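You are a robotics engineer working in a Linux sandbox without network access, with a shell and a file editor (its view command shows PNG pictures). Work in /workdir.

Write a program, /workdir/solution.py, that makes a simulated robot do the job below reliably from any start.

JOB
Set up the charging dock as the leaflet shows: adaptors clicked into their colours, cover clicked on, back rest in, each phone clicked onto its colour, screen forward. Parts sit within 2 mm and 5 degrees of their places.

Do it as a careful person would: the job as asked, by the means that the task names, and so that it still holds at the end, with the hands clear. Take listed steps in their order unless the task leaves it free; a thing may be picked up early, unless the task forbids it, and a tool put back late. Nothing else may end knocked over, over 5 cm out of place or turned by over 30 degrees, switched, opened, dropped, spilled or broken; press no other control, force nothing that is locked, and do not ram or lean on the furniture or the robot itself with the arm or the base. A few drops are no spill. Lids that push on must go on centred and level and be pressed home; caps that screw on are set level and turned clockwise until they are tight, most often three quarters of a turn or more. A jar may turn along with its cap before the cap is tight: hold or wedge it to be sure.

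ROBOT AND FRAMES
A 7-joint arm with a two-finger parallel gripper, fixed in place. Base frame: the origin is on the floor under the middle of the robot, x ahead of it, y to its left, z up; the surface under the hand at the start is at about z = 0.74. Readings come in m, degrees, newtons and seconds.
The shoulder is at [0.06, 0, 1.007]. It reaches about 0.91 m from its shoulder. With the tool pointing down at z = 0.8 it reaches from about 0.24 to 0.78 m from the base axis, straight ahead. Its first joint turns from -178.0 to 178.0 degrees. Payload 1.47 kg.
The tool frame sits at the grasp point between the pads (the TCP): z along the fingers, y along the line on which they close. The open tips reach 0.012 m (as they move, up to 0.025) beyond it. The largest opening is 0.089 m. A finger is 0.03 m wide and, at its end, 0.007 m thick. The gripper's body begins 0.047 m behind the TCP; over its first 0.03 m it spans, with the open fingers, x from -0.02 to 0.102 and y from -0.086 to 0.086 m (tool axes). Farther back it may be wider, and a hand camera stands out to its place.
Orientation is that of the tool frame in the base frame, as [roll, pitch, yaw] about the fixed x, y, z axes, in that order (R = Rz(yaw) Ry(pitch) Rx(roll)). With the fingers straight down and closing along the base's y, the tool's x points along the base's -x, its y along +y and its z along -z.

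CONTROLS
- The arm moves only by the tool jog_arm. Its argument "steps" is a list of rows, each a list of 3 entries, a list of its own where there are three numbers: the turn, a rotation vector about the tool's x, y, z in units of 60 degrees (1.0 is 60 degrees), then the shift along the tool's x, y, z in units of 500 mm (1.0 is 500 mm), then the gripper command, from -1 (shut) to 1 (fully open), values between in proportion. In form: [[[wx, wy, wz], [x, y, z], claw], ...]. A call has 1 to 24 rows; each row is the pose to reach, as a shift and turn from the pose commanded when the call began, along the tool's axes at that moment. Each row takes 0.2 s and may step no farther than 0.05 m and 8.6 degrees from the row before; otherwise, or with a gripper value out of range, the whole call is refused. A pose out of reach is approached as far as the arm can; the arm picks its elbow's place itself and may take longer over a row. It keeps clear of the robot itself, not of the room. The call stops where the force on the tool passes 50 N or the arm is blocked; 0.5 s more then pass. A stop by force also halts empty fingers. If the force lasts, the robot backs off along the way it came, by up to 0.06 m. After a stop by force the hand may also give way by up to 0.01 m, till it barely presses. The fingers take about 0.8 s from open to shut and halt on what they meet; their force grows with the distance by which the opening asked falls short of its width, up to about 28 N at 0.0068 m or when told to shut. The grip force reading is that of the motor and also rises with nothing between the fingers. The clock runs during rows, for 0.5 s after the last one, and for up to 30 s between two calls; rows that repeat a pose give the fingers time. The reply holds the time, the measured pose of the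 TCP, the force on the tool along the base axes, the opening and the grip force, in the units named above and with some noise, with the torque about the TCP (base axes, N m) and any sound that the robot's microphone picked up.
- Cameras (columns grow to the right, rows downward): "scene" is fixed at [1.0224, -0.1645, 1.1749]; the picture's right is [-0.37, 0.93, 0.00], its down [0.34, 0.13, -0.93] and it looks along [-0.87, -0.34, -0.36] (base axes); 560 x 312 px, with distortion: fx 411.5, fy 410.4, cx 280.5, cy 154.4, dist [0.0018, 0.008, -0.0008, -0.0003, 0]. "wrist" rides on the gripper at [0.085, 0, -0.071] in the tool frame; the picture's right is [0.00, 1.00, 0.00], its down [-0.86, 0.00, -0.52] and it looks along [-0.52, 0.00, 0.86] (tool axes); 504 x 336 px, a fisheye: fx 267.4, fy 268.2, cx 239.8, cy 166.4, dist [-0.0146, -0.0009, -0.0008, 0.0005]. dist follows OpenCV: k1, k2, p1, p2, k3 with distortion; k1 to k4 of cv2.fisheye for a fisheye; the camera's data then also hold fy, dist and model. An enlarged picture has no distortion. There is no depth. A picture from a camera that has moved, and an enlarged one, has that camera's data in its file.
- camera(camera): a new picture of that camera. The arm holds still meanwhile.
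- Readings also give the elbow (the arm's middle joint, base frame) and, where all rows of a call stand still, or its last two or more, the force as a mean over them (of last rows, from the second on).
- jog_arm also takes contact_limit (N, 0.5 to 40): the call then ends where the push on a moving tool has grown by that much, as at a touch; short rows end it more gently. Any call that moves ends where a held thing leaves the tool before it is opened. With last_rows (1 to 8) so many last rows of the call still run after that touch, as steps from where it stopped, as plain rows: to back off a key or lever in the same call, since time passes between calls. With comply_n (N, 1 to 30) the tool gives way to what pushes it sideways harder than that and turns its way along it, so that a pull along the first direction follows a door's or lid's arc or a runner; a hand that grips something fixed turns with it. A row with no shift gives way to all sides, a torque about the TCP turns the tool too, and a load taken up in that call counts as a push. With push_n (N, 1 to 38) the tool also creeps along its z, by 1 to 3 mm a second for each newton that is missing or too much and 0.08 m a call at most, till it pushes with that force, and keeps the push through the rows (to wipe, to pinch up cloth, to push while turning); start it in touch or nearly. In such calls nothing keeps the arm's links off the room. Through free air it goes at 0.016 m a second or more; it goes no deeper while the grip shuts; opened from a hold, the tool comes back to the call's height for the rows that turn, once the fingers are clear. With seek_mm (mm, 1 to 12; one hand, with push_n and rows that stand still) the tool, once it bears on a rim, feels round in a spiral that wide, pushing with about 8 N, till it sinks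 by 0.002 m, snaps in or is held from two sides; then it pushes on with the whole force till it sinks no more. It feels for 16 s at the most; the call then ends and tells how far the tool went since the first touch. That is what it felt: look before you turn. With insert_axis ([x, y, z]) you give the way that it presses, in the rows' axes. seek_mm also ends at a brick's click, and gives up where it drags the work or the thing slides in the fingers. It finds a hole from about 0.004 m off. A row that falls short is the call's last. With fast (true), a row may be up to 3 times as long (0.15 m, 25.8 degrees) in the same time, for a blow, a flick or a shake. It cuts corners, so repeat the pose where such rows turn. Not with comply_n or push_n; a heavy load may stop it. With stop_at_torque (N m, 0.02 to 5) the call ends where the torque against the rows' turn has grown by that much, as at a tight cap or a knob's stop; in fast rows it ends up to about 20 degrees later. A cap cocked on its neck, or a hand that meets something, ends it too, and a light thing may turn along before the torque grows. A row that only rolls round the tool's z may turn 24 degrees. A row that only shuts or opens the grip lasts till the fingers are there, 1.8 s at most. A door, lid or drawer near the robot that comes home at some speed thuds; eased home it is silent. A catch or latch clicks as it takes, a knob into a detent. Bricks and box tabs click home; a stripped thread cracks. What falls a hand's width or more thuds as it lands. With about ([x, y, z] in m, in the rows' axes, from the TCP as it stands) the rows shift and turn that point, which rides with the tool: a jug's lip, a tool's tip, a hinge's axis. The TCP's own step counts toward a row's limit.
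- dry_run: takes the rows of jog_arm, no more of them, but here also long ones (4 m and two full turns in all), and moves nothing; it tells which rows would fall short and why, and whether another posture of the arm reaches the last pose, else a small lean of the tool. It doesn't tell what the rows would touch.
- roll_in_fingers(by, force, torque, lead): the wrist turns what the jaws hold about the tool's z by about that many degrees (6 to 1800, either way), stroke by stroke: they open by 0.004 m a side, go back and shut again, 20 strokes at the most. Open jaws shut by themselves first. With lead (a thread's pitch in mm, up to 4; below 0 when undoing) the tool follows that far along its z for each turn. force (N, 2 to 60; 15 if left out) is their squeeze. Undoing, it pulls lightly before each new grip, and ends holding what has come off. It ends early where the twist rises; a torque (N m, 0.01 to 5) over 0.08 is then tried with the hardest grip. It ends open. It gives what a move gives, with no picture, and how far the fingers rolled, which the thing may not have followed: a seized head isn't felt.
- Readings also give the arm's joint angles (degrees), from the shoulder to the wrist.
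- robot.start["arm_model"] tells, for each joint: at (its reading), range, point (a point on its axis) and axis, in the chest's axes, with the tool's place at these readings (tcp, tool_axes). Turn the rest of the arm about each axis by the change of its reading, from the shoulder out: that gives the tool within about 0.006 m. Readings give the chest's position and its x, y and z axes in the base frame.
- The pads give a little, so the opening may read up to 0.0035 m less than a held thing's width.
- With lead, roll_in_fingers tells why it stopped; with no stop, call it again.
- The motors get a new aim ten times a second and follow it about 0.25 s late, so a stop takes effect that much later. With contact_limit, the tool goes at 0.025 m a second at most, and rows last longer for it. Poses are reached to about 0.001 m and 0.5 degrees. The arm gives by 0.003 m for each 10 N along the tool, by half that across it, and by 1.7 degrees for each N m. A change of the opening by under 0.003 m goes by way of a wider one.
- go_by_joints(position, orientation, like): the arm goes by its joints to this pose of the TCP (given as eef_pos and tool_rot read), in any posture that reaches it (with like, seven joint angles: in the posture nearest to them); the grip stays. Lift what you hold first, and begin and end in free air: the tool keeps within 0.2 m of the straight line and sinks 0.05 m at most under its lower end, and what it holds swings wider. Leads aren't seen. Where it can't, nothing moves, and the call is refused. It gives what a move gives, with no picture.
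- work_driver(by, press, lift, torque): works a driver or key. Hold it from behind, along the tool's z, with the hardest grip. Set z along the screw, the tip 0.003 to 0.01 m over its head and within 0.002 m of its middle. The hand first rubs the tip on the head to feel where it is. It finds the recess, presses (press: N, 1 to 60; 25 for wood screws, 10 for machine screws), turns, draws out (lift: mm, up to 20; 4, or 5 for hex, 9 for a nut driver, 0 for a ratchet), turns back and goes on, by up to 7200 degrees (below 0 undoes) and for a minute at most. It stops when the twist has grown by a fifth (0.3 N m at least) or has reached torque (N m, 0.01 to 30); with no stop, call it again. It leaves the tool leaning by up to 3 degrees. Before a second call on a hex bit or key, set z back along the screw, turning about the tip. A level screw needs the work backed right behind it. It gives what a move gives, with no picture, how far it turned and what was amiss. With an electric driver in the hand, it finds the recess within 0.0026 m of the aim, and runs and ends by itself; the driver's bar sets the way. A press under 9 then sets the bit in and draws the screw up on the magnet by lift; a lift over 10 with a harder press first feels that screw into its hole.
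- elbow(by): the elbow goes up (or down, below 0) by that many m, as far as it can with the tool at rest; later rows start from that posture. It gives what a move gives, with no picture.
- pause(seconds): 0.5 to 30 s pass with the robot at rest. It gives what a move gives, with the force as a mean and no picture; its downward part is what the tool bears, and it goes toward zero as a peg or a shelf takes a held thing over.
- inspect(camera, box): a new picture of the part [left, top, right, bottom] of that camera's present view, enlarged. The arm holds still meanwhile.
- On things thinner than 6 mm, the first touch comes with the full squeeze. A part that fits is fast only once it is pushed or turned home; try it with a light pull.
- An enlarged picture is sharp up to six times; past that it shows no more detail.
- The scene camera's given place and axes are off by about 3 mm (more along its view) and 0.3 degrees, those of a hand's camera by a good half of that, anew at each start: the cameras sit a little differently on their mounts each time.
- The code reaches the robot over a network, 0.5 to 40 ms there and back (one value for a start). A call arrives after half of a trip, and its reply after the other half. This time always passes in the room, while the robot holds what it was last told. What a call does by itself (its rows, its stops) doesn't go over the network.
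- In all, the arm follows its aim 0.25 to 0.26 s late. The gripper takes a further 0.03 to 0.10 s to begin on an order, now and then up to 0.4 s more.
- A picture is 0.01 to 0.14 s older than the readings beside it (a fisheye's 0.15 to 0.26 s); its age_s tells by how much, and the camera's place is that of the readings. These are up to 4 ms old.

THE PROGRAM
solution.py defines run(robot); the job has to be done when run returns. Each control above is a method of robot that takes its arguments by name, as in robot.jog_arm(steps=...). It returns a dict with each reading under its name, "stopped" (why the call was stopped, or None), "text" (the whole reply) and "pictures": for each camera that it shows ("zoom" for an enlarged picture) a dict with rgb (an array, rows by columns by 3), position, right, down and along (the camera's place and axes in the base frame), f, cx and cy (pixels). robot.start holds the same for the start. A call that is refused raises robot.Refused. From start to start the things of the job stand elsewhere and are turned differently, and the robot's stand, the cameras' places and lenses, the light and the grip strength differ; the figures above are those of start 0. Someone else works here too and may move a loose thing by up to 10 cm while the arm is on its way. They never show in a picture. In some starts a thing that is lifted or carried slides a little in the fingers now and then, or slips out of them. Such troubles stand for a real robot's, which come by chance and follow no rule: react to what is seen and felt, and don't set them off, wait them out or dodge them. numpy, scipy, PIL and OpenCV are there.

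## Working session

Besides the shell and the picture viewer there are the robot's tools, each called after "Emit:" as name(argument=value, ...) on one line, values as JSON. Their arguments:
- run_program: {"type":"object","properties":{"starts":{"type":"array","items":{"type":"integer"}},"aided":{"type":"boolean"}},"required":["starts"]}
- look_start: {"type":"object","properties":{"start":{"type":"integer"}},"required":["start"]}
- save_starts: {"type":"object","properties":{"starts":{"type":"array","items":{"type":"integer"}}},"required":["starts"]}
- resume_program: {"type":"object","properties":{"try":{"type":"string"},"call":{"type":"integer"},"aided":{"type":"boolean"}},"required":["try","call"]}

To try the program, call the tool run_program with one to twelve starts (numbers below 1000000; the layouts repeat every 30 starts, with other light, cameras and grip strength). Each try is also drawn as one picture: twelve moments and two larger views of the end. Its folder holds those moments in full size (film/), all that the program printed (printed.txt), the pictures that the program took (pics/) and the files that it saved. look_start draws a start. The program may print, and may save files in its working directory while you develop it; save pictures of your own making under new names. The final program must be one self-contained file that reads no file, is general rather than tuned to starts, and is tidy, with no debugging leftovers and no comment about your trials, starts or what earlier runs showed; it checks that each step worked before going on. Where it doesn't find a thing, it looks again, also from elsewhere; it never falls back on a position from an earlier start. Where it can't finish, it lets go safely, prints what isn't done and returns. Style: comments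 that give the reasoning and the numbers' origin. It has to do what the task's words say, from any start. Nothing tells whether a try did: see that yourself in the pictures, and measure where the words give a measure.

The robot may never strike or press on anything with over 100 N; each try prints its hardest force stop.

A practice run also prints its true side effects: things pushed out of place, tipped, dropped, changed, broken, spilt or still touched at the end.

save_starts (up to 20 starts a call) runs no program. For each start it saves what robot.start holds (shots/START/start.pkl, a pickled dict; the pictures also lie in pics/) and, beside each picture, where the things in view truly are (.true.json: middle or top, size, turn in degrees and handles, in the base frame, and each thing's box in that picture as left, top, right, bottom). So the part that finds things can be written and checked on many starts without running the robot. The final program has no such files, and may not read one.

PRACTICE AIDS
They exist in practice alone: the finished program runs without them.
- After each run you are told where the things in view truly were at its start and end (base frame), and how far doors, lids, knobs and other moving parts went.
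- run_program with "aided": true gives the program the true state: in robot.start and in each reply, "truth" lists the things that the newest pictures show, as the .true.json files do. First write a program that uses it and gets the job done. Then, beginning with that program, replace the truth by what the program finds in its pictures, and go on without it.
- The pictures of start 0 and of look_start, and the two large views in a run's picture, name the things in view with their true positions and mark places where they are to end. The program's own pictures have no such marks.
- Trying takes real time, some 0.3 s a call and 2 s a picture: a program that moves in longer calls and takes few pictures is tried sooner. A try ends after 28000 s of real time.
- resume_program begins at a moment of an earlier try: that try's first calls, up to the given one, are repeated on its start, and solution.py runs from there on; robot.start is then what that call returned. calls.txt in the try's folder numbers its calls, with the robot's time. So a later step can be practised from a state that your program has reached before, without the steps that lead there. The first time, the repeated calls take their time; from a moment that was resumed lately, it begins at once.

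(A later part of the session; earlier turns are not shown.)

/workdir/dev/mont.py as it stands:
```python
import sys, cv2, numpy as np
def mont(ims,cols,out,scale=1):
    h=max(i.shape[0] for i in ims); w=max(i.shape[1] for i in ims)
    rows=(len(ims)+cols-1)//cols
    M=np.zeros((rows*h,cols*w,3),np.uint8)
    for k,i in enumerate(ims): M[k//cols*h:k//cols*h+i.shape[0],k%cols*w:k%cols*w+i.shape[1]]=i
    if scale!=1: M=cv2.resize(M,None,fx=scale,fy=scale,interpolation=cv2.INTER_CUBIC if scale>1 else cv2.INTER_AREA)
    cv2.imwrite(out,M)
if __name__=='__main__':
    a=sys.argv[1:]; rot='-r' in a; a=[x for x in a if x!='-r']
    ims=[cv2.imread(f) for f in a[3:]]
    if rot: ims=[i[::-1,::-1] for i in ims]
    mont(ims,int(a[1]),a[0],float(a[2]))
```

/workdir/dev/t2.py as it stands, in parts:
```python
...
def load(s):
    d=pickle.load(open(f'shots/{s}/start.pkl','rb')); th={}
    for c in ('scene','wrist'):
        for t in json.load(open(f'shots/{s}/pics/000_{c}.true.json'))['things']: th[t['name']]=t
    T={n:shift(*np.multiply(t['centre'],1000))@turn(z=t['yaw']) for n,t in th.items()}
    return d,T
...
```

```bash
cd /workdir/dev; cat p1.py; cat p2.py
```

```text
"""Sets up the charging dock: adaptors, cover, back rest, phones, in the leaflet's order.

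The dock's printed marks calibrate the hand camera. Each part is then found in pictures, gripped
across its thickness, measured again between the fingers, and lowered onto the freshly measured
dock under a force guard. A click and a last look tell that it is home.

Lengths are in mm, angles in degrees, forces in N; poses are 4 x 4 matrices. The dock's frame
lies in the middle of its top: x from the red to the blue socket, y to the back, z up. A part's
frame lies in the middle of its body, with the same axes once it is fitted.
"""
import itertools

import cv2
import numpy as np
from numpy.linalg import inv, norm
from scipy.ndimage import gaussian_filter1d, map_coordinates
from scipy.optimize import least_squares
from scipy.spatial.transform import Rotation


class Setback(Exception):
    """A step did not work; it may work when it is begun afresh."""


# ---------------------------------------------------------------------------- geometry

def shift(x=0.0, y=0.0, z=0.0):
    pose = np.eye(4)
    pose[:3, 3] = x, y, z
    return pose


def turn(x=0.0, y=0.0, z=0.0):
    pose = np.eye(4)
    pose[:3, :3] = Rotation.from_rotvec([x, y, z], degrees=True).as_matrix()
    return pose


def moved(pose, by):
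    """The pose after a shift by[:3] and a turn by[3:] in its own axes."""
    return pose @ shift(*by[:3]) @ turn(*by[3:])


def offset(pose, other):
    """The shift and turn, in the axes of pose, that lead to the other pose."""
    step = inv(pose) @ other
    return np.r_[step[:3, 3], Rotation.from_matrix(step[:3, :3]).as_rotvec(degrees=True)]


def placed(pose, points):
    return np.asarray(points, float) @ pose[:3, :3].T + pose[:3, 3]


def heading(vector):
    return np.degrees(np.arctan2(vector[1], vector[0]))


def wrapped(angle):
    return (angle + 180) % 360 - 180


def box(pose, low, high):
    """A box from corner to corner in the frame of pose, as (its middle's pose, half sizes)."""
    low, high = np.array(low, float), np.array(high, float)
    return pose @ shift(*(low + high) / 2), (high - low) / 2


def gaps(poses, half, other):
    """How far a box stays from another at each of its poses, by separating axes."""
    rel = inv(other[0]) @ poses
    own = rel[:, :3, :3].transpose(0, 2, 1)
    fixed = np.broadcast_to(np.eye(3), own.shape)
    crossed = np.cross(own[:, :, None], fixed[:, None]).reshape(-1, 9, 3)
    axes = np.concatenate([own, fixed, crossed], axis=1)
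    length = norm(axes, axis=2)
    apart = (np.abs(np.einsum("nak,nk->na", axes, rel[:, :3, 3])) - np.abs(axes) @ other[1]
             - np.abs(axes @ rel[:, :3, :3]) @ half)
    return np.where(length > 0.05, apart / np.maximum(length, 0.05), -np.inf).max(axis=1)


# ---------------------------------------------------------------------------- the hand's shape

FINGER_HALF_WIDTH = 15.0
FULL_OPENING = 89.0


def tip_reach(opening):
    """How far the tips stand beyond the TCP; the fingers swing on an arc (measured by touch)."""
    return float(np.interp(opening, [20, 40, 60, 89], [25.3, 23.9, 21.2, 12.4]))


def hand_boxes(opening):
    """Fingers, knuckles, body and camera in the tool frame, after the data sheet and pictures."""
    tool, tip, pad = np.eye(4), tip_reach(opening), opening / 2
    boxes = [box(tool, (-20, -55, -77), (20, 55, -47)),
             box(tool, (-58, -58, -175), (40, 58, -70)),
             box(tool, (20, -18, -130), (108, 18, -47))]
    for side in (tool, turn(z=180)):
        boxes += [box(side, (-15, pad, tip - 14), (15, pad + 7.5, tip)),
                  box(side, (-15, pad, tip - 42), (15, pad + 13, tip - 14)),
                  box(side, (-19, pad + 2, tip - 62), (19, pad + 24, tip - 34)),
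                  box(side, (-19, pad + 8, -77), (19, max(pad + 42, 62), tip - 50))]
    return boxes


# ---------------------------------------------------------------------------- pictures

class View:
    """A picture and its camera. A hand camera's view also knows the tool that carried it."""

    def __init__(self, picture, tool=None, mount=None, opening=0.0):
        self.rgb = np.asarray(picture["rgb"], np.float32)[..., :3]
        self.size = np.array(self.rgb.shape[1::-1])
        self.focal = np.array([picture["f"], picture.get("fy", picture["f"])], float)
        self.centre = np.array([picture["cx"], picture["cy"]], float)
        self.fisheye = picture.get("model") == "fisheye"
        self.dist = np.array(picture.get("dist", np.zeros(5)), float)
        self.tool, self.mount, self.opening = tool, mount, opening
        self.given = shift(*np.multiply(picture["position"], 1000))
        axes = np.column_stack([picture["right"], picture["down"], picture["along"]])
        self.given[:3, :3] = Rotation.from_matrix(axes).as_matrix()

    @property
    def pose(self):
        return self.given if self.tool is None else self.tool @ self.mount

    def project(self, points):
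        x, y, z = placed(inv(self.pose), points).T
        if self.fisheye:
            off_axis = np.hypot(x, y) + 1e-9
            angle = np.arctan2(off_axis, z)
            scale = angle * np.polyval([*self.dist[::-1], 1], angle ** 2) / off_axis
        else:
            z = np.maximum(z, 1.0)
            squared = np.minimum((x * x + y * y) / z ** 2, 2.0)
            scale = (1 + self.dist[0] * squared + self.dist[1] * squared ** 2) / z
        return np.column_stack([x * scale, y * scale]) * self.focal + self.centre

    def on_level(self, pixels, z):
        """Where the rays of these pixels meet the level z."""
        flat = ((np.atleast_2d(pixels) - self.centre) / self.focal)[None]
        undistort = cv2.fisheye.undistortPoints if self.fisheye else cv2.undistortPoints
        flat = undistort(flat, np.eye(3), self.dist).reshape(-1, 2)
        rays = np.column_stack([flat, np.ones(len(flat))]) @ self.pose[:3, :3].T
        eye = self.pose[:3, 3]
        return eye + rays * ((z - eye[2]) / np.minimum(rays[:, 2], -1e-3))[:, None]

    def sees(self, points, blockers=()):
        """Which points lie in the picture, with neither the hand nor a blocker in the way."""
        pixels = self.project(points)
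        seen = np.all((pixels > 3) & (pixels < self.size - 4), axis=1)
        if self.tool is not None:
            hand = hand_boxes(self.opening + 0.8)
            blockers = [*blockers, *((self.tool @ at, half) for at, half in hand[:1] + hand[3:])]
        for at, half in blockers:
            eye = placed(inv(at), self.pose[:3, 3])
            ray = placed(inv(at), points) - eye + 1e-9
            ends = np.sort([(-half - eye) / ray, (half - eye) / ray], axis=0)
            enters, leaves = ends[0].max(axis=1), ends[1].min(axis=1)
            seen &= ~((enters < leaves) & (enters < 1) & (leaves > 0))
        return seen

    def sample(self, pixels):
        rows_cols = [pixels[..., 1], pixels[..., 0]]
        return np.stack([map_coordinates(self.rgb[..., k], rows_cols, order=1, mode="nearest")
                         for k in range(3)], axis=-1)


def strength(rgb, look):
    """How much colours have a look, scaled so that the things with it reach about 1 and the
    wood, the grey board and white stay near 0. Ratios, so that the exposure hardly matters."""
    r, g, b = rgb[..., 0], rgb[..., 1], rgb[..., 2]
    total = r + g + b + 40
    if look == "red":
        return (r - g - np.abs(g - b)) / total / 0.34
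    if look == "green":
        return (g - np.maximum(r, b)) / total / 0.17
    if look == "blue":
        return (b - np.maximum(r, g)) / total / 0.21
    if look == "yellow":
        return (g - b - np.abs(r - g) / 2) / total / 0.2
    if look == "white":
        return np.log(rgb.min(axis=-1) + 15) / 0.6
    return -np.log(total) / 0.6


def blobs(view, look, level=0.45, least=4):
    """The convex outlines of the regions whose strength of that look passes the level."""
    mask = (strength(cv2.GaussianBlur(view.rgb, (0, 0), 0.6), look) > level).astype(np.uint8)
    count, labels, stats, _ = cv2.connectedComponentsWithStats(mask)
    return [cv2.convexHull(np.argwhere(labels == k)[:, ::-1].astype(np.float32))[:, 0]
            for k in range(1, count) if stats[k, cv2.CC_STAT_AREA] >= least]


def middle(outline):
    return (outline.min(axis=0) + outline.max(axis=0)) / 2


# ---------------------------------------------------------------------------- models of edges

class Mark:
    """A flat rectangle on a part: a printed field or the rim of a hole. look is that of its
    inside (None: any change); it counts only in searches of at most `within` mm, as it could
    be mistaken for a neighbouring edge in wider ones."""

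    def __init__(self, centre, half, corner, look, sides="+x -x +y -y", within=np.inf):
        self.centre, self.look, self.within = np.array(centre, float), look, within
        points, tangents = [], []
        for side in sides.split():
            across = "xy".index(side[1])
            along, sign = np.eye(3)[1 - across], 1 if side[0] == "+" else -1
            span = half[1 - across] - corner
            for t in np.linspace(-span, span, int(np.clip(span, 5, 50))):
                points.append(self.centre + sign * half[across] * np.eye(3)[across] + t * along)
                tangents.append(along)
        self.points, self.tangents = np.array(points), np.array(tangents)

    def outline(self, view, pose):
        return self.points, self.tangents


class Solid:
    """A box with the edges along `axis` rounded and the others bevelled, seen by its outline."""

    def __init__(self, centre, half, axis, corner, bevel, look, within=np.inf):
        self.centre, self.look, self.within = np.array(centre, float), look, within
        angles = np.radians(np.repeat([0, 90, 180, 270], 5) + np.tile(np.linspace(0, 90, 5), 4))
        quadrant = np.repeat([[1, 1], [-1, 1], [-1, -1], [1, -1]], 5, axis=0)
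        core = quadrant * (np.delete(half, axis) - corner)
        ring = np.column_stack([np.cos(angles), np.sin(angles)])
        self.points = self.centre + np.vstack([
            np.insert(core + (corner - inset) * ring, axis,
                      sign * (half[axis] - bevel + inset), axis=1)
            for sign in (-1, 1) for inset in (0, bevel)])

    def outline(self, view, pose):
        eye = placed(inv(view.pose) @ pose, self.points)
        flat = (eye[:, :2] / np.maximum(eye[:, 2:], 1) * view.focal).astype(np.float32)
        hull = cv2.convexHull(flat, returnPoints=False)[:, 0]
        hull = np.append(hull, hull[0])
        run = np.r_[0, np.cumsum(norm(np.diff(flat[hull], axis=0), axis=1) + 1e-6)]
        at = np.linspace(0, run[-1], int(np.clip(run[-1] / 4, 24, 500)), endpoint=False)
        side = np.searchsorted(run, at, side="right") - 1
        first, second = self.points[hull[side]], self.points[hull[side + 1]]
        share = ((at - run[side]) / np.diff(run)[side])[:, None]
        return first + share * (second - first), (second - first) / norm(second - first, axis=1)[:, None]


def find_edges(view, shapes, pose, reach, blockers=()):
    """Searches across the model's visible outlines, up to reach mm each way, for the true edges.
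    Gives the model's points, the pixels found for them (nan if none) and the search directions."""
    found = [(np.empty((0, 3)), np.empty((0, 2)), np.empty((0, 2)))]
    for shape in shapes:
        if reach > shape.within:
            continue
        points, tangents = shape.outline(view, pose)
        seen = view.sees(placed(pose, points), blockers)
        if not seen.any():
            continue
        points, tangents = points[seen], tangents[seen]
        world = placed(pose, points)
        pixels = view.project(world)
        along = view.project(placed(pose, points + 0.05 * tangents)) - pixels
        along /= norm(along, axis=1)[:, None] + 1e-12
        out = along[:, ::-1] * [1, -1]
        inside = view.project(placed(pose, [shape.centre]))
        out *= np.sign(np.sum(out * (pixels - inside), axis=1))[:, None]

        span = max(2.0, reach * view.focal[0] / np.median(norm(world - view.pose[:3, 3], axis=1)))
        steps = np.arange(-round(2 * span) - 8, round(2 * span) + 9) / 2
        line = pixels[:, None] + steps[None, :, None] * out[:, None]
        colours = np.mean([view.sample(line + k * along[:, None]) for k in (-1, 0, 1)], axis=0)
        slope = gaussian_filter1d(colours, 1.8, axis=1, order=1)
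        if shape.look is None:
            drop = norm(slope, axis=2) / (gaussian_filter1d(colours.mean(axis=2), 4, axis=1) + 30)
        else:
            drop = -gaussian_filter1d(strength(colours, shape.look), 2.2, axis=1, order=1)
        nearness = (np.abs(steps) <= span) / (1 + 0.7 * (steps / span) ** 2)
        best = np.argmax(drop * nearness, axis=1)
        rows = np.arange(len(best))

        # The look tells which edge it is; the plain colour change places it without bias.
        change = colours[rows, np.maximum(best - 5, 0)] - colours[rows, np.minimum(best + 5, len(steps) - 1)]
        steep = -np.einsum("nsk,nk->ns", slope, change)
        close = np.abs(np.arange(len(steps)) - best[:, None]) <= 3
        peak = np.clip(np.argmax(np.where(close, steep, -np.inf), axis=1), 1, len(steps) - 2)
        before, top, after = (steep[rows, peak + k] for k in (-1, 0, 1))
        between = np.clip((before - after) / (2 * (before - 2 * top + after) - 1e-9), -1, 1)
        edge = pixels + out * (steps[peak] + between / 2)[:, None]
        edge[drop[rows, best] < 0.02] = np.nan
        found.append((points, edge, out))
    return [np.vstack(column) for column in zip(*found)]


def misses(view, pose, edges):
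    """How many pixels the model's points lie from the edges found for them."""
    points, pixels, out = edges
    return np.sum((view.project(placed(pose, points)) - pixels) * out, axis=1)


def robust_solve(errors, start, spread, scale):
    """Least squares with Cauchy weights on errors(x) (pixels; nan is left out), with x held to
    0 +- spread. An edge's points err together, so ten of them count as one of 0.4 pixels."""
    x, spread = np.array(start, float), np.array(spread, float)
    for _ in range(5):
        now = errors(x)
        use = np.isfinite(now)
        slopes = np.column_stack([(errors(x + 0.01 * e) - now)[use] / 0.01 for e in np.eye(len(x))])
        weighted = slopes.T / (1 + (now[use] / scale) ** 2) / (10 * 0.4 ** 2)
        x -= np.linalg.solve(weighted @ slopes + np.diag(spread ** -2),
                             weighted @ now[use] + x * spread ** -2)
    return x


def fit(views, shapes, guess, spread, reaches, blockers=()):
    """The pose near the guess (within about spread, per axis) that lays the shapes on the
    pictures' edges, and the share of their visible outline that then lies on an edge."""
    x = np.zeros(6)
    for reach in reaches:
        edges = [find_edges(v, shapes, moved(guess, x), reach, blockers) for v in views]

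        def errors(by):
            return np.concatenate([misses(v, moved(guess, by), e) for v, e in zip(views, edges)])

        per_mm = np.mean([v.focal[0] / norm(v.pose[:3, 3] - guess[:3, 3]) for v in views])
        x = robust_solve(errors, x, spread, max(0.6, reach * per_mm / 4))
    left = np.abs(errors(x))
    return moved(guess, x), np.sum(left < max(1.0, 0.25 * per_mm)) / max(len(left), 20)


# ---------------------------------------------------------------------------- the kit
# Sizes are those of the parts themselves, measured in calibrated close-ups to about 0.1 mm.

TABLE_Z = 740.0                    # given; it only guides searches
BOARD_THICKNESS = 8.0
DOCK_HALF = (125.0, 45.0)
DOCK_HEIGHT = 24.0
SOCKETS = {"red": -78.0, "green": 0.0, "blue": 78.0}
LABEL_Y = -33.3
DOCK_LABELS = [Mark((x, LABEL_Y, 0), (25, 7.25), 3.5, colour) for colour, x in SOCKETS.items()]
DOCK_PATCHES = [Mark((x, 0, 0), (14, 9.95), 3.5, colour) for colour, x in SOCKETS.items()]

STRIPE_Y = -16.3
COVER_SHAPES = [Mark((0, STRIPE_Y, 7), (112.7, 1.0), 0.5, "yellow"),
                Mark((0, 10.4, 7), (110.3, 2.3), 0.8, "dark", "+y", within=1.5),
                Mark((0, 10.4, 7), (110.3, 2.3), 0.8, "dark", "+x -x", within=3),
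                *(Mark((x, 2.2, 7), (9.4, 4.45), 1.0, None, "+x -x -y", within=3)
                  for x in SOCKETS.values())]


class Part:
    """One loose part of the kit.

    half: half sizes of its body; below, above: how far its plugs stand out of the body.
    seat: its pose on the dock; entry: how deep it sinks into the seat.
    stored: the height of its middle over the dock's top while it waits; sunk: how much of it
    its holder hides. tips: the height of the finger tips on it; grips: where along it they may
    take it, toward the camera (below 0) or away. stage: where it waits for the last look, from
    the seat."""

    def __init__(self, kind, colour, half, shapes, seat, entry, stored, tips, stage,
                 grips=(0,), sunk=0.0, below=0.0, above=0.0):
        self.kind, self.colour, self.name = kind, colour, f"{colour} {kind}"
        self.half, self.below, self.above = np.array(half, float), below, above
        self.shapes, self.seat, self.entry = shapes, seat, entry
        self.stored, self.sunk, self.tips, self.grips, self.stage = stored, sunk, tips, grips, stage
        self.thickness = 2 * half[1]
        self.pose = None           # where it was last seen
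        self.home = None           # where it was first seen, in its holder
        self.fitted = False

    def bounds(self, pose):
        return box(pose, -self.half - [0, 0, self.below], self.half + [0, 0, self.above])

    def corners(self, pose):
        at, half = self.bounds(pose)
        return placed(at, half * list(itertools.product((-1, 1), repeat=3)))


def adaptor(colour):
    shapes = [Solid((0, 0, 0), (9, 4, 7), 2, 2.0, 0.7, colour),
              Solid((0, 0, 10), (4.15, 1.25, 3), 2, 0.2, 0.6, None, within=0.8),
              Solid((0, 0, -13), (6, 2.25, 6), 2, 0.2, 0.3, None, within=0.8)]
    return Part("adaptor", colour, (9, 4, 7), shapes, shift(SOCKETS[colour], 0, 7), entry=12,
                stored=-3, tips=-5, stage=(0, 0, 36), below=12, above=6)


def cover():
    # It waits behind its seat, where it does not hide the dock's labels.
    return Part("cover", "dark", (120, 20, 7), COVER_SHAPES, shift(0, -2.2, 7), entry=14,
                stored=-19, tips=-3.5, stage=(0, 26, 36), grips=(0, *range(-90, 91, 15)))


def back_rest():
    # Taken off its middle, so that the camera sees one end of it in the hand.
    shapes = [Solid((0, 0, 0), (110, 2, 36), 1, 0.3, 0.2, "white")]
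    return Part("back rest", "white", (110, 2, 36), shapes, shift(0, 8.2, 38), entry=12,
                stored=12, tips=10, stage=(0, 0, 34), grips=(-32,))


def phone(colour):
    # It waits in front of its seat, as it ends less than 1 mm from the back rest.
    shapes = [Solid((0, 0, 0), (29.6, 5.3, 61), 1, 6.5, 0.9, colour)]
    return Part("phone", colour, (29.6, 5.3, 61), shapes, shift(SOCKETS[colour], 0, 75), entry=6,
                stored=40, tips=31, stage=(0, -12, 22), sunk=19)


# ---------------------------------------------------------------------------- first guesses

def dock_guess(view, z):
    """The dock's rough pose from its row of coloured labels on white, or None."""
    spots = {colour: [view.on_level(middle(b), z)[0] for b in blobs(view, colour, 0.35)]
             for colour in SOCKETS}
    painted = np.array([(x, LABEL_Y + y, 0) for x in (-20, -7, 7, 20) for y in (-4.5, 4.5)])
    blank = np.array([(x, y, 0) for x in (-114, -39, 39, 114) for y in (-37, -30, 30)])
    best, best_score = None, 0.35
    for first, second in itertools.combinations(SOCKETS, 2):
        apart = SOCKETS[second] - SOCKETS[first]
        for p, q in itertools.product(spots[first], spots[second]):
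            if abs(norm(q - p) / apart - 1) > 0.12:
                continue
            pose = (shift(*(p + q) / 2) @ turn(z=heading(q - p))
                    @ shift(-(SOCKETS[first] + SOCKETS[second]) / 2, -LABEL_Y))
            score = 0.0
            for colour, x in SOCKETS.items():
                inside, outside = placed(pose, painted + [x, 0, 0]), placed(pose, blank)
                paint = [np.clip(strength(view.sample(view.project(points)), colour), 0, 1)
                         * view.sees(points) for points in (inside, outside)]
                score += paint[0].mean() / 3 - paint[1].mean()
            if score > best_score:
                best, best_score = pose, score
    return best


def cover_guesses(view, z):
    """Rough poses of the cover from its yellow stripe, a thin bright line 225 mm long with the
    dark body on one side; each with the length that was seen of it, the longest first."""
    smooth = cv2.GaussianBlur(view.rgb, (0, 0), 0.6)
    yellow = smooth[..., 1] - smooth[..., 2]
    size = 2 * int(2.5 * view.focal[0] / (view.pose[2, 3] - z) + 1.5) + 1
    ridge = cv2.morphologyEx(yellow, cv2.MORPH_TOPHAT, np.ones((size, size), np.uint8))
    mask = (ridge > 0.13 * np.median(smooth[..., 1])) & (strength(smooth, "yellow") > 0.35)
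    labels = cv2.connectedComponents(mask.astype(np.uint8))[1]
    guesses = []
    for k in np.nonzero(np.bincount(labels.ravel())[1:] >= 20)[0] + 1:
        points = view.on_level(np.argwhere(labels == k)[:, ::-1].astype(float), z)
        centre = points.mean(axis=0)
        along = np.linalg.svd(points - centre, full_matrices=False)[2][0]
        pose = shift(*centre) @ turn(z=heading(along))
        x, y, _ = placed(inv(pose), points).T
        if not 60 < np.ptp(x) < 260 or y.std() > 2.5:
            continue
        pose = pose @ shift((x.min() + x.max()) / 2)
        # The slot, 27 mm behind the stripe, and the body before it are dark and not coloured.
        sides = [pose @ turn(z=angle) @ shift(0, -STRIPE_Y, -7) for angle in (0, 180)]
        body = np.array([(t, y, 7) for t in np.linspace(-0.4, 0.4, 9) * np.ptp(x)
                         for y in (-9, -5, 9.5, 11.5, 16)])
        light = [view.sample(view.project(placed(side, body))).max(axis=1).mean() for side in sides]
        if min(light) < 0.9 * max(light):
            guesses.append((sides[np.argmin(light)], np.ptp(x)))
    return sorted(guesses, key=lambda guess: -guess[1])


def solid_guesses(view, part, stances, sunk=0.0):
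    """Rough poses of a plain-coloured part, the likeliest first. Each stance (a pose at the
    right height) is slid and turned until its outline matches that of a region of that colour."""
    if part.colour == "white":
        white = strength(view.rgb, "white")
        dim, bright = np.percentile(white, [40, 97])
        outlines = [b for share in (0.35, 0.55, 0.75)
                    for b in blobs(view, "white", dim + share * (bright - dim), 100)]
    else:
        outlines = blobs(view, part.colour, least=25)
    points = part.shapes[0].points.copy()
    points[:, 2] = np.maximum(points[:, 2], sunk - part.half[2])
    angles = np.linspace(0, 2 * np.pi, 24, endpoint=False)
    directions = np.array([np.cos(angles), np.sin(angles)])
    guesses = []
    for outline, stance in itertools.product(outlines, stances):
        extent = (outline @ directions).max(axis=0) + 0.3
        centre = view.on_level(middle(outline), stance[2, 3])[0]
        per_mm = view.focal[0] / norm(centre - view.pose[:3, 3])

        def pose_of(x):
            return shift(centre[0] + x[0], centre[1] + x[1]) @ turn(z=x[2]) @ stance

        def errors(x):
            model = view.project(placed(pose_of(x), points))
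            return ((model @ directions).max(axis=0) - extent) / per_mm / norm(part.half)

        start = min(([0, 0, yaw] for yaw in range(0, 180, 12)), key=lambda x: norm(errors(x)))
        if np.abs(errors(start)).mean() < 0.3:
            result = least_squares(errors, start, loss="soft_l1", f_scale=0.03, max_nfev=25)
            guesses.append((np.abs(result.fun).mean(), pose_of(result.x)))
    return [pose for error, pose in sorted(guesses, key=lambda guess: guess[0]) if error < 0.1]
```

```bash
cd /workdir/dev; cat off.py t1.py t2.py base.py; cat ../solution.py
```

```text
import sys,pickle; sys.path.insert(0,'/workdir/dev')
exec(''.join(open(f'/workdir/dev/p{i}.py').read() for i in (1,2)))
from mont import mont
np.set_printoptions(precision=2,suppress=True,linewidth=170,legacy='1.25')
def toolof(p,rot):
    T=shift(*np.multiply(p,1000)); T[:3,:3]=Rotation.from_euler('xyz',rot,degrees=True).as_matrix(); return T
def overlay(v,shapes,pose,reach=0.5,blockers=(),k=1,tag=''):
    im=cv2.resize(v.rgb[...,::-1].astype(np.uint8),None,fx=k,fy=k,interpolation=cv2.INTER_CUBIC)
    e=find_edges(v,shapes,pose,reach,blockers)
    if len(e[0]):
      for u,m in zip(v.project(placed(pose,e[0])),misses(v,pose,e)):
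        u=(u+.5)*k-.5; cv2.circle(im,(int(u[0]*16),int(u[1]*16)),14,(255,255,0) if abs(m)<1.2 else (255,0,255),-1,cv2.LINE_AA,4)
    cv2.putText(im,tag,(5,18),0,0.6,(0,255,255),2)
    return im
exec(open('/workdir/dev/off.py').read())
P=pickle.load(open('runs/008_start14/pics.pkl','rb'))
M0=shift(85.3,0,-70.5); M0[:3,:3]=Rotation.from_euler('xyz',[-31.15,0,90],degrees=True).as_matrix()
def V(c,M,w=None): return View(c,toolof(c['p'],c['rot']),M,c.get('w',0.089)*1000 if w is None else w)
D=shift(598,200,772)@turn(z=-90); S=DOCK_LABELS+DOCK_PATCHES
for names in (['dockA_0','dockB_0','dockC_0'],[n for n in P if n[:4]=='dock' and '_' in n]+['covA_0','covB_0']):
  vs=[V(P[n],M0) for n in names]; x=np.zeros(12)
  for reach in (4,2,1,.6):
    E=[find_edges(v,S,moved(D,x[6:]),reach) for v in vs]
    def err(x):
        for v in vs: v.mount=moved(M0,x[:6])
        return np.concatenate([misses(v,moved(D,x[6:]),e) for v,e in zip(vs,E)])
    x=robust_solve(err,x,[3,3,3,.3,.3,.3,9,9,9,.02,.02,3],max(.6,reach)); r=err(x)
  print(x,np.nanmedian(np.abs(r)),np.mean(np.abs(r)<1))
M=moved(M0,x[:6]); np.save('dev/M14.npy',M)
# shape dimensions
def dims(make,p0,sets,show):
    p=np.array(p0,float)
    for reach in (1.5,1,.5,.4,.4):
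        E=[]
        for v,T in sets:
            s=make(p); pts,px,out=find_edges(v,[s],T,reach); E.append((pts,px,out))
        def err(d):
            s=make(p+d); r=[]
            for (v,T),(pts,px,out) in zip(sets,E):
                U=v.project(placed(T,s.points)); r.append((U@out.T).max(0)-(px*out).sum(1))
            return np.concatenate(r)
        p=p+robust_solve(err,0*p,[1]*len(p),1.0); r=err(0*p)
    print(p,np.nanmedian(np.abs(r)),np.mean(np.abs(r)<1.2))
    return [overlay(sets[i][0],[make(p)],sets[i][1]) for i in show]
ims=[]
P9=pickle.load(open('runs/009_start14/pics.pkl','rb'))
sets=[(V(P[n+'_0'],M),D@shift(-215,-70,-3)) for n in ('adA','adB','adC')]
ims+=dims(lambda p:Solid(p[:3],p[3:6],2,p[6],p[7],'green'),[0,0,0,9,4,7,2,.5],sets,[1])
ims+=dims(lambda p:Solid(p[:3],p[3:6],2,.3,p[6],None),[0,0,10,4.15,1.25,3,.6],sets,[1,2])
sets=[(V(P[n],M),D@shift(195,-88,40)) for n in ('phA_0','phA_1','phB_0','phB_1')]
ims+=dims(lambda p:Solid(p[:3],p[3:6],1,p[6],p[7],'green'),[0,0,0,29.5,5.5,61,6,.8],sets,[0,2])
v=V(P['f40'],M); im=v.rgb[...,::-1].astype(np.uint8).copy()
uv=np.mgrid[0:504:6,0:504:6].reshape(2,-1).T
for u,s in zip(uv,v.sees(v.on_level(uv.astype(float),700))):
    if not s: cv2.circle(im,(int(u[0]),int(u[1])),1,(0,255,255),-1)
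ims.append(im)
mont(ims,3,'dev/a.png')
exec(open('/workdir/dev/off.py').read())
import json,time
def load(s):
    d=pickle.load(open(f'shots/{s}/start.pkl','rb')); th={}
    for c in ('scene','wrist'):
        for t in json.load(open(f'shots/{s}/pics/000_{c}.true.json'))['things']: th[t['name']]=t
    T={n:shift(*np.multiply(t['centre'],1000))@turn(z=t['yaw']) for n,t in th.items()}
    return d,T
for s in range(30):
    d,T=load(s); D=T['blue cased phone']@shift(-232,10,-40) if 'blue cased phone' in T else T['white back rest']@shift(0,-98,-12)
    t0=time.time(); v=View(d['pictures']['scene']); g=dock_guess(v,772)
    tool=toolof(d['eef_pos'],d['tool_rot']); w=View(d['pictures']['wrist']); w=View(d['pictures']['wrist'],tool,inv(tool)@w.given,89)
    gw=dock_guess(w,772); f=lambda g,T:None if g is None else offset(T,g)[[0,1,5]].round(0).astype(int).tolist()
    C=T['dark dock cover']; vis=w.sees(placed(C,[(x,-16,7) for x in range(-110,111,10)])).mean()
    print(s,f(g,D),f(gw,D),'vis %.1f'%vis,[(f(c,C),int(l)) for c,l in cover_guesses(w,760)],round(time.time()-t0,2))
import numpy as np, cv2, pickle
from scipy.spatial.transform import Rotation as Rot
def RPY(r): return Rot.from_euler('xyz', r, degrees=True).as_matrix()
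def Rz(a): return Rot.from_euler('z', a, degrees=True).as_matrix()
def Ry(a): return Rot.from_euler('y', a, degrees=True).as_matrix()
def Rx(a): return Rot.from_euler('x', a, degrees=True).as_matrix()
def down(yaw): return Rz(yaw)@np.diag([1.,-1,-1])
def wrap(a): return (a+180)%360-180
def yaw_of(R): return np.degrees(np.arctan2(R[1,0]-R[0,1]*-1,R[0,0]-R[1,1]))
SH=np.array([0.06,0,1.007])
def az(p): return np.degrees(np.arctan2(p[1],p[0]-0.06))
def stretch(p,R):
    v=p-0.247*R[:,2]-SH; a=v@R[:,2]; b=np.sqrt(v@v-a*a); return np.hypot(a,b-0.076)
def short(r):
    return ' | '.join(l for l in r['text'].split('\n') if not l.startswith(('chest','elbow','joints allow')))
class Arm:
    def __init__(s, robot):
        s.r=robot; s.last=robot.start; s.g=1.0
    @property
    def p(s): return np.array(s.last['eef_pos'])
    @property
    def R(s): return RPY(s.last['tool_rot'])
    def jog(s,rows,**kw):
        s.last=s.r.jog_arm(steps=rows,**kw); s.g=rows[-1][2]
        if (s.last['stopped'] and 'contact_limit' not in kw) or 'out of reach' in s.last['text']: print('  !!',short(s.last))
        return s.last
    def move(s,p,R=None,g=None,step=0.045,fine=False,**kw):
        R=s.R if R is None else R; g=s.g if g is None else g
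        p=np.array(p,float); p0=s.p; R0=s.R
        y0=yaw_of(R0); y1=yaw_of(R)
        dy=wrap(y1-y0)
        j7=s.last['joint angles'][6]+az(p)-az(p0)-dy
        if abs(j7)>175: dy+=360*np.sign(j7)
        w=Rot.from_matrix((Rz(-y0)@R0).T@Rz(-y1)@R).as_rotvec(degrees=True)
        n=max(1,int(np.ceil(max(np.linalg.norm(p-p0)/step,(abs(dy)+np.linalg.norm(w))/7.5))))
        path=[(p0+(p-p0)*k/n,Rz(dy*k/n)@R0@Rot.from_rotvec(w*k/n,degrees=True).as_matrix()) for k in range(1,n+1)]
        while path:
            p0=s.p;R0=s.R
            rows=[[list(Rot.from_matrix(R0.T@Q).as_rotvec(degrees=True)/60),list(R0.T@(q-p0)/.5),g] for q,Q in path[:20]]
            path=path[20:]
            r=s.jog(rows,**kw)
            if r['stopped'] or 'out of reach' in r['text']: return r
        if fine: return s.move(p,R)
        return r
    def rel(s,d,n=None,hold=0,**kw):
        d=s.R.T@np.array(d,float); n=n or max(1,int(np.ceil(np.linalg.norm(d)/0.04)))
        rows=[[[0,0,0],list(d*k/n/.5),s.g] for k in range(1,n+1)]
        return s.jog(rows+[rows[-1]]*hold,**kw)
    def grip(s,w,n=1):
        g=float(np.clip(w/0.0445-1,-1,1))
        return s.jog([[[0,0,0],[0,0,0],g]]*n)
CAM=np.array([0.085,0,-0.071]); AL=np.array([-0.5173,0,0.8558])
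def fish(c,P):
    d=np.atleast_2d(P)-c['position']; x=d@c['right']; y=d@c['down']; z=d@c['along']
    if c.get('model')=='fisheye':
        r=np.hypot(x,y)+1e-12; t=np.arctan2(r,z); k=c['dist']; td=t*(1+k[0]*t**2+k[1]*t**4+k[2]*t**6+k[3]*t**8)
        return np.c_[c['cx']+c['f']*td*x/r,c['cy']+c['fy']*td*y/r]
    return np.c_[c['cx']+c['f']*x/z,c['cy']+c.get('fy',c['f'])*y/z]
def brief(r):
    extra=[l for l in r['text'].split('\n') if not l.startswith(('chest','elbow','joint','t:','eef','tool_rot','wrist_','grip_w','finger_f'))]
    return f"t{r['t']} p{np.round(np.array(r['eef_pos'])*1000,1).tolist()} r{r['tool_rot']} F{r['wrist_force']} T{r['wrist_torque']} w{r['grip_width']*1000:.1f} {r['finger_force']} "+' | '.join(extra)
short=brief
def truth(r,name):
    for t in r.get('truth') or []:
        if name in t['name']: return t['centre'],t['yaw'],t['tilt']
class X(Arm):
    def setup(a,D,yaw):
        a.D=np.array(D); a.B=Rz(yaw); a.RR=down(yaw+180); a.pics={}
    def W(a,*x): return a.D+a.B@np.array(x)/1000
    def snap(a,n,box=[190,150,290,250],cam='wrist'):
        a.last=a.r.pause(seconds=0.6)
        r=a.r.inspect(camera=cam,box=box); v=r['pictures']['zoom']; v['p']=a.last['eef_pos']; v['rot']=a.last['tool_rot']; a.pics[n]=v
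        pickle.dump(a.pics,open('pics.pkl','wb'))
        return r
    def fine(a,p,R=None,tol=0.00035):
        a.move(p,a.RR if R is None else R)
        for i in range(8):
            e=p-a.p
            if np.linalg.norm(e[:2])<tol and abs(e[2])<0.0007: break
            a.rel(e*0.7)
    def still(a,n=2,**kw): return a.jog([[[0,0,0],[0,0,0],a.g]]*n,**kw)
    def log(a,tag):
        r=a.last; extra=[l for l in r['text'].split('\n') if not l.startswith(('chest','elbow','joint','t:','eef','tool_rot','wrist_','grip_w','finger_f','mean f'))]
        print(tag,np.round(a.B.T@(a.p-a.D)*1000,1).tolist(),r['tool_rot'],'F',np.round(a.B.T@r.get('mean force',r['wrist_force']),1).tolist(),'T',np.round(a.B.T@r['wrist_torque'],2).tolist(),'w',r['grip_width']*1000,*[e[:170] for e in extra])
import numpy as np, cv2, pickle
from scipy.spatial.transform import Rotation as Rot
def RPY(r): return Rot.from_euler('xyz', r, degrees=True).as_matrix()
def Rz(a): return Rot.from_euler('z', a, degrees=True).as_matrix()
def Ry(a): return Rot.from_euler('y', a, degrees=True).as_matrix()
def Rx(a): return Rot.from_euler('x', a, degrees=True).as_matrix()
def down(yaw): return Rz(yaw)@np.diag([1.,-1,-1])
def wrap(a): return (a+180)%360-180
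def yaw_of(R): return np.degrees(np.arctan2(R[1,0]-R[0,1]*-1,R[0,0]-R[1,1]))
SH=np.array([0.06,0,1.007])
def az(p): return np.degrees(np.arctan2(p[1],p[0]-0.06))
def stretch(p,R):
    v=p-0.247*R[:,2]-SH; a=v@R[:,2]; b=np.sqrt(v@v-a*a); return np.hypot(a,b-0.076)
def short(r):
    return ' | '.join(l for l in r['text'].split('\n') if not l.startswith(('chest','elbow','joints allow')))
class Arm:
    def __init__(s, robot):
        s.r=robot; s.last=robot.start; s.g=1.0
    @property
    def p(s): return np.array(s.last['eef_pos'])
    @property
    def R(s): return RPY(s.last['tool_rot'])
    def jog(s,rows,**kw):
        s.last=s.r.jog_arm(steps=rows,**kw); s.g=rows[-1][2]
        if (s.last['stopped'] and 'contact_limit' not in kw) or 'out of reach' in s.last['text']: print('  !!',short(s.last))
        return s.last
    def move(s,p,R=None,g=None,step=0.045,fine=False,**kw):
        R=s.R if R is None else R; g=s.g if g is None else g
        p=np.array(p,float); p0=s.p; R0=s.R
        y0=yaw_of(R0); y1=yaw_of(R)
        dy=wrap(y1-y0)
        j7=s.last['joint angles'][6]+az(p)-az(p0)-dy
        if abs(j7)>175: dy+=360*np.sign(j7)
        w=Rot.from_matrix((Rz(-y0)@R0).T@Rz(-y1)@R).as_rotvec(degrees=True)
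        n=max(1,int(np.ceil(max(np.linalg.norm(p-p0)/step,(abs(dy)+np.linalg.norm(w))/7.5))))
        path=[(p0+(p-p0)*k/n,Rz(dy*k/n)@R0@Rot.from_rotvec(w*k/n,degrees=True).as_matrix()) for k in range(1,n+1)]
        while path:
            p0=s.p;R0=s.R
            rows=[[list(Rot.from_matrix(R0.T@Q).as_rotvec(degrees=True)/60),list(R0.T@(q-p0)/.5),g] for q,Q in path[:20]]
            path=path[20:]
            r=s.jog(rows,**kw)
            if r['stopped'] or 'out of reach' in r['text']: return r
        if fine: return s.move(p,R)
        return r
    def rel(s,d,n=None,hold=0,**kw):
        d=s.R.T@np.array(d,float); n=n or max(1,int(np.ceil(np.linalg.norm(d)/0.04)))
        rows=[[[0,0,0],list(d*k/n/.5),s.g] for k in range(1,n+1)]
        return s.jog(rows+[rows[-1]]*hold,**kw)
    def grip(s,w,n=1):
        g=float(np.clip(w/0.0445-1,-1,1))
        return s.jog([[[0,0,0],[0,0,0],g]]*n)
CAM=np.array([0.085,0,-0.071]); AL=np.array([-0.5173,0,0.8558])
def fish(c,P):
    d=np.atleast_2d(P)-c['position']; x=d@c['right']; y=d@c['down']; z=d@c['along']
    if c.get('model')=='fisheye':
        r=np.hypot(x,y)+1e-12; t=np.arctan2(r,z); k=c['dist']; td=t*(1+k[0]*t**2+k[1]*t**4+k[2]*t**6+k[3]*t**8)
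        return np.c_[c['cx']+c['f']*td*x/r,c['cy']+c['fy']*td*y/r]
    return np.c_[c['cx']+c['f']*x/z,c['cy']+c.get('fy',c['f'])*y/z]
def brief(r):
    extra=[l for l in r['text'].split('\n') if not l.startswith(('chest','elbow','joint','t:','eef','tool_rot','wrist_','grip_w','finger_f'))]
    return f"t{r['t']} p{np.round(np.array(r['eef_pos'])*1000,1).tolist()} r{r['tool_rot']} F{r['wrist_force']} T{r['wrist_torque']} w{r['grip_width']*1000:.1f} {r['finger_force']} "+' | '.join(extra)
short=brief
def truth(r,name):
    for t in r.get('truth') or []:
        if name in t['name']: return t['centre'],t['yaw'],t['tilt']
class X(Arm):
    def setup(a,D,yaw):
        a.D=np.array(D); a.B=Rz(yaw); a.RR=down(yaw+180); a.pics={}
    def W(a,*x): return a.D+a.B@np.array(x)/1000
    def snap(a,n,box=[190,150,290,250],cam='wrist'):
        a.last=a.r.pause(seconds=0.6)
        r=a.r.inspect(camera=cam,box=box); v=r['pictures']['zoom']; v['p']=a.last['eef_pos']; v['rot']=a.last['tool_rot']; a.pics[n]=v
        pickle.dump(a.pics,open('pics.pkl','wb'))
        return r
    def fine(a,p,R=None,tol=0.00035):
        a.move(p,a.RR if R is None else R)
        for i in range(8):
            e=p-a.p
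            if np.linalg.norm(e[:2])<tol and abs(e[2])<0.0007: break
            a.rel(e*0.7)
    def still(a,n=2,**kw): return a.jog([[[0,0,0],[0,0,0],a.g]]*n,**kw)
    def log(a,tag):
        r=a.last; extra=[l for l in r['text'].split('\n') if not l.startswith(('chest','elbow','joint','t:','eef','tool_rot','wrist_','grip_w','finger_f','mean f'))]
        print(tag,np.round(a.B.T@(a.p-a.D)*1000,1).tolist(),r['tool_rot'],'F',np.round(a.B.T@r.get('mean force',r['wrist_force']),1).tolist(),'T',np.round(a.B.T@r['wrist_torque'],2).tolist(),'w',r['grip_width']*1000,*[e[:170] for e in extra])
def run(robot):
    a=X(robot); a.setup([0.598,0.2,0.772],-90); W=a.W; R=a.RR; a.g=-0.5
    def down_log(n,fmax=22):
        for k in range(n):
            r=a.rel([0,0,-0.002],n=1,hold=2); a.log('  dn')
            if r['mean force'][2]>fmax or 'heard' in r['text']: break
    a.move(W(0,-102,80),R,g=0.3); a.fine(W(0,-102,2)); a.grip(0,2); a.log('cover grip'); a.snap('c0',[140,0,340,336])
    a.rel([0,0,0.06],n=5); a.snap('c1',[140,0,340,336]); a.log('lifted')
    a.move(W(0,-2.2,62),R); a.fine(W(0,-2.2,48)); a.snap('c2',[140,0,340,336])
    a.rel([0,0,-0.024],n=12,contact_limit=3); a.log('touch'); down_log(12); a.snap('c3',[140,0,340,336])
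    a.grip(0.055); a.rel([0,0,0.1]); r=a.snap('c4',[100,0,400,336]); print(truth(r,'charging dock'),truth(r,'cover'))
    a.move(W(0,98,120),R,g=-0.5); a.fine(W(0,98,53.3)); a.grip(0,2); a.log('rest grip'); a.snap('b0',[140,0,340,336])
    a.rel([0,0,0.06],n=5); a.snap('b1',[140,0,340,336]); a.log('lifted')
    a.move(W(0,8.2,113),R); a.fine(W(0,8.2,95)); a.snap('b2',[140,0,340,336])
    a.rel([0,0,-0.024],n=12,contact_limit=3); a.log('touch'); down_log(8,12); a.snap('b3',[140,0,340,336])
    a.grip(0.022); a.rel([0,0,0.1]); r=a.snap('b4',[100,0,400,336]); print(truth(r,'charging dock'),truth(r,'rest'))
    for n,x,y,xs in (('r',269,68,-78),('g',195,-88,0),('b',232,-10,78)):
        a.move(W(x,y,180),R,g=-0.35); a.fine(W(x,y,101.3)); a.grip(0,2); a.log(n+' grip'); a.snap(n+'p0',[140,0,340,336])
        if n!='r': break
        a.rel([0,0,0.13],n=6); a.snap(n+'p1',[140,0,340,336]); a.log('lifted')
        a.move(W(150,-15,231),R); a.move(W(xs,-15,231),R); a.move(W(xs,-5,155),R); a.fine(W(xs,0,146)); a.snap(n+'p2',[170,0,310,200])
        a.rel([0,0,-0.014],n=7,contact_limit=3); a.log('touch'); down_log(10); a.snap(n+'p3',[170,0,310,200])
        a.grip(0.03); a.rel([0,0,0.06]); r=a.snap(n+'p4',[100,0,400,336]); print(truth(r,'charging dock'),truth(r,'red cas'))
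```

```bash
cd /workdir; ls runs/012_start14 runs/012_start14/* | head -80; cat runs/012_start14/printed.txt | cut -c1-200 | head -70; cat dev/mont.py dev/show.py
```

```text
runs/012_start14/calls.txt
runs/012_start14/film.png
runs/012_start14/pics.pkl
runs/012_start14/printed.txt
runs/012_start14/solution.py

runs/012_start14:
calls.txt
film
film.png
pics
pics.pkl
printed.txt
solution.py

runs/012_start14/film:
00_0s.png
01_16s.png
02_27s.png
03_44s.png
04_57s.png
05_75s.png
06_85s.png
07_103s.png
08_115s.png
09_136s.png
10_152s.png
11_179s.png

runs/012_start14/pics:
095_zoom.json
095_zoom.png
103_zoom.json
103_zoom.png
106_zoom.json
106_zoom.png
115_zoom.json
115_zoom.png
126_zoom.json
126_zoom.png
130_zoom.json
130_zoom.png
139_zoom.json
139_zoom.png
143_zoom.json
143_zoom.png
156_zoom.json
156_zoom.png
164_zoom.json
164_zoom.png
169_zoom.json
169_zoom.png
183_zoom.json
183_zoom.png
186_zoom.json
186_zoom.png
194_zoom.json
194_zoom.png
198_zoom.json
198_zoom.png
203_zoom.json
203_zoom.png
210_zoom.json
210_zoom.png
cover grip [0.2, -102.1, 1.7] [179.9, 0.4, 89.8] F [0.1, 0.2, 0.4] T [0.03, 0.01, -0.03] w 40.099999999999994
lifted [-0.2, -101.8, 62.3] [179.9, 0.3, 89.8] F [-0.1, 0.3, -0.7] T [0.0, 0.01, -0.03] w 40.099999999999994
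touch [-0.0, -1.9, 37.0] [180.0, -0.1, 89.7] F [0.3, 0.3, -0.3] T [0.01, 0.01, -0.03] w 40.099999999999994 stopped in row 8: the force on the tool changed by as much as was asked; the commanded pose n
  dn [0.6, -2.5, 34.9] [179.9, -0.1, 89.8] F [0.2, 0.9, -0.6] T [0.02, 0.04, -0.01] w 40.099999999999994
  dn [0.1, -2.5, 33.1] [179.9, 0.0, 89.8] F [1.0, 1.2, -0.4] T [0.05, -0.02, 0.05] w 40.099999999999994
  dn [-0.0, -2.3, 30.6] [179.9, -0.1, 89.8] F [1.0, 0.9, -0.8] T [0.02, -0.02, 0.03] w 40.099999999999994
  dn [-0.0, -2.4, 28.7] [179.9, -0.1, 89.8] F [0.4, 0.2, -0.9] T [0.04, -0.02, 0.01] w 40.099999999999994
  dn [-0.0, -2.1, 27.3] [179.9, 0.0, 89.7] F [-0.0, 0.0, -0.5] T [0.01, -0.04, 0.04] w 40.099999999999994
  dn [0.2, -2.2, 25.9] [179.9, 0.3, 89.7] F [0.0, 0.4, 1.2] T [0.03, -0.19, -0.01] w 40.099999999999994 heard: snap
([0.598, 0.2, 0.76], -90.0, 0) ([0.596, 0.2, 0.779], -90.0, 0)
rest grip [0.4, 97.9, 52.7] [180.0, -0.1, 90.1] F [-0.1, 0.3, -0.2] T [0.04, 0.01, -0.01] w 4.0
lifted [-0.5, 97.5, 112.4] [-180.0, -0.1, 90.2] F [-0.1, 0.2, -0.7] T [-0.02, -0.01, -0.02] w 4.0
touch [-0.4, 8.3, 78.9] [-180.0, -0.1, 89.7] F [0.1, 0.1, 1.1] T [-0.01, 0.0, 0.04] w 4.0 stopped in row 10: the force on the tool changed by as much as was asked; the commanded pose now lies on the r
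  dn [-0.4, 8.5, 78.8] [-179.9, -0.1, 89.7] F [0.7, -0.7, 3.4] T [-0.07, -0.03, 0.05] w 4.0
  dn [-0.5, 8.9, 78.8] [-179.9, -0.1, 89.7] F [1.5, -2.2, 6.3] T [-0.17, 0.0, 0.1] w 4.0
  dn [-0.5, 8.9, 78.8] [-180.0, -0.1, 89.8] F [0.9, -2.4, 8.8] T [-0.14, -0.06, 0.07] w 4.0
  dn [-0.5, 9.3, 78.7] [-180.0, -0.1, 89.8] F [1.0, -3.5, 12.1] T [-0.24, -0.13, 0.11] w 4.0
([0.598, 0.2, 0.76], -90.0, 0) ([0.608, 0.201, 0.81], -90.0, 2)
r grip [269.0, 67.9, 101.2] [179.9, 0.1, 90.3] F [-0.1, 0.2, 0.2] T [0.02, -0.02, 0.03] w 10.7
lifted [268.3, 67.8, 230.7] [179.9, 0.1, 90.3] F [0.0, -0.1, -1.5] T [0.03, 0.02, -0.01] w 10.4
touch [-77.7, 0.6, 137.5] [180.0, 0.1, 90.1] F [0.6, 0.2, 0.2] T [0.02, -0.15, 0.01] w 10.4 stopped in row 6: the force on the tool changed by as much as was asked; the commanded pose now lies on the 
  dn [-77.9, 0.3, 136.6] [180.0, 0.2, 90.1] F [2.3, -0.9, 2.8] T [-0.03, -0.11, 0.0] w 10.4 heard: snap
([0.598, 0.2, 0.76], -90.0, 0) ([0.598, 0.278, 0.847], -90.0, 0)
g grip [195.0, -88.0, 101.2] [-179.8, 0.2, 89.9] F [0.2, 0.1, 0.0] T [-0.01, 0.03, 0.0] w 10.6
import sys, cv2, numpy as np
def mont(ims,cols,out,scale=1):
    h=max(i.shape[0] for i in ims); w=max(i.shape[1] for i in ims)
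    rows=(len(ims)+cols-1)//cols
    M=np.zeros((rows*h,cols*w,3),np.uint8)
    for k,i in enumerate(ims): M[k//cols*h:k//cols*h+i.shape[0],k%cols*w:k%cols*w+i.shape[1]]=i
    if scale!=1: M=cv2.resize(M,None,fx=scale,fy=scale,interpolation=cv2.INTER_CUBIC if scale>1 else cv2.INTER_AREA)
    cv2.imwrite(out,M)
if __name__=='__main__':
    a=sys.argv[1:]; rot='-r' in a; a=[x for x in a if x!='-r']
    ims=[cv2.imread(f) for f in a[3:]]
    if rot: ims=[i[::-1,::-1] for i in ims]
    mont(ims,int(a[1]),a[0],float(a[2]))
import sys,pickle,cv2,numpy as np
sys.path.insert(0,'dev'); from mont import mont
P=pickle.load(open(sys.argv[1],'rb')); names=sys.argv[4:]
ims=[]
for n in names:
    i=np.ascontiguousarray(P[n]['rgb'][::-1,::-1,::-1]); cv2.putText(i,n,(5,18),0,0.6,(0,255,255),2); ims.append(i)
mont(ims,int(sys.argv[2]),'dev/a.png',float(sys.argv[3]))
```

View /workdir/start0/pics/000_scene.png

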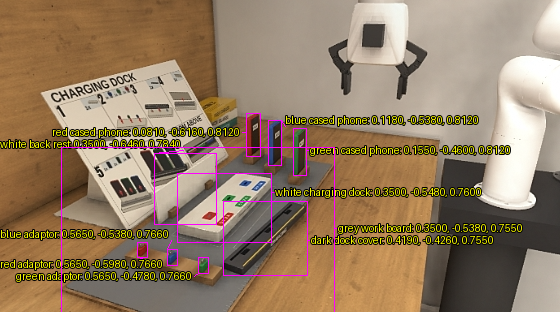

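```bash
cd /workdir; python3 -c "
import pickle
for r in ('009','012','011','010'):
    try: print(r,list(pickle.load(open(f'runs/{r}_start14/pics.pkl','rb'))))
    except Exception as e: print(r,e)
"; python3 dev/show.py runs/012_start14/pics.pkl 4 0.75 c0 c2 c3 c4 b0 b2 b3 b4 rp0 rp2 rp3 rp4; cat shots/0/pics/000_scene.true.json | head -c 2500
```

```text
009 ['r0', 'r1', 'r2', 'r3', 'r4', 'g0', 'g1', 'g2', 'g3', 'g4', 'b0', 'b1', 'b2', 'b3', 'b4']
012 ['c0', 'c1', 'c2', 'c3', 'c4', 'b0', 'b1', 'b2', 'b3', 'b4', 'rp0', 'rp1', 'rp2', 'rp3', 'rp4', 'gp0']
011 ['b3', 'b4', 'g3', 'g4', 'r3', 'r4']
010 [Errno 2] No such file or directory: 'runs/010_start14/pics.pkl'
{"time_s": 0.0, "things": [{"name": "white back rest", "centre": [0.35, -0.646, 0.784], "size": [0.22, 0.004, 0.072], "yaw": 180.0, "tilt": 0, "foot_top_z": [0.748, 0.82], "box": [154, 153, 216, 224]}, {"name": "red adaptor", "centre": [0.565, -0.598, 0.766], "size": [0.018, 0.008, 0.032], "yaw": -180.0, "tilt": 0, "foot_top_z": [0.75, 0.782], "box": [137, 242, 147, 257]}, {"name": "green adaptor", "centre": [0.565, -0.478, 0.766], "size": [0.018, 0.008, 0.032], "yaw": 180.0, "tilt": 0, "foot_top_z": [0.75, 0.782], "box": [198, 257, 208, 273]}, {"name": "blue adaptor", "centre": [0.565, -0.538, 0.766], "size": [0.018, 0.008, 0.032], "yaw": -180.0, "tilt": 0, "foot_top_z": [0.75, 0.782], "box": [167, 249, 177, 265]}, {"name": "dark dock cover", "centre": [0.419, -0.426, 0.755], "size": [0.24, 0.04, 0.014], "yaw": 173.0, "tilt": 0, "foot_top_z": [0.748, 0.762], "box": [223, 201, 307, 275]}, {"name": "red cased phone", "centre": [0.081, -0.616, 0.812], "size": [0.059, 0.011, 0.122], "yaw": -180.0, "tilt": 0, "foot_top_z": [0.751, 0.873], "box": [246, 113, 260, 156]}, {"name": "green cased phone", "centre": [0.155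, -0.46, 0.812], "size": [0.059, 0.011, 0.122], "yaw": -180.0, "tilt": 0, "foot_top_z": [0.751, 0.873], "box": [293, 128, 306, 175]}, {"name": "blue cased phone", "centre": [0.118, -0.538, 0.812], "size": [0.059, 0.011, 0.122], "yaw": -180.0, "tilt": 0, "foot_top_z": [0.751, 0.873], "box": [268, 120, 281, 165]}, {"name": "white charging dock", "centre": [0.35, -0.548, 0.76], "size": [0.25, 0.09, 0.024], "yaw": 180.0, "tilt": 0, "foot_top_z": [0.748, 0.772], "box": [177, 173, 271, 242]}, {"name": "grey work board", "centre": [0.35, -0.538, 0.755], "size": [0.64, 0.27, 0.03], "yaw": 180.0, "tilt": 0, "foot_top_z": [0.74, 0.77], "box": [61, 147, 334, 313]}]}
```

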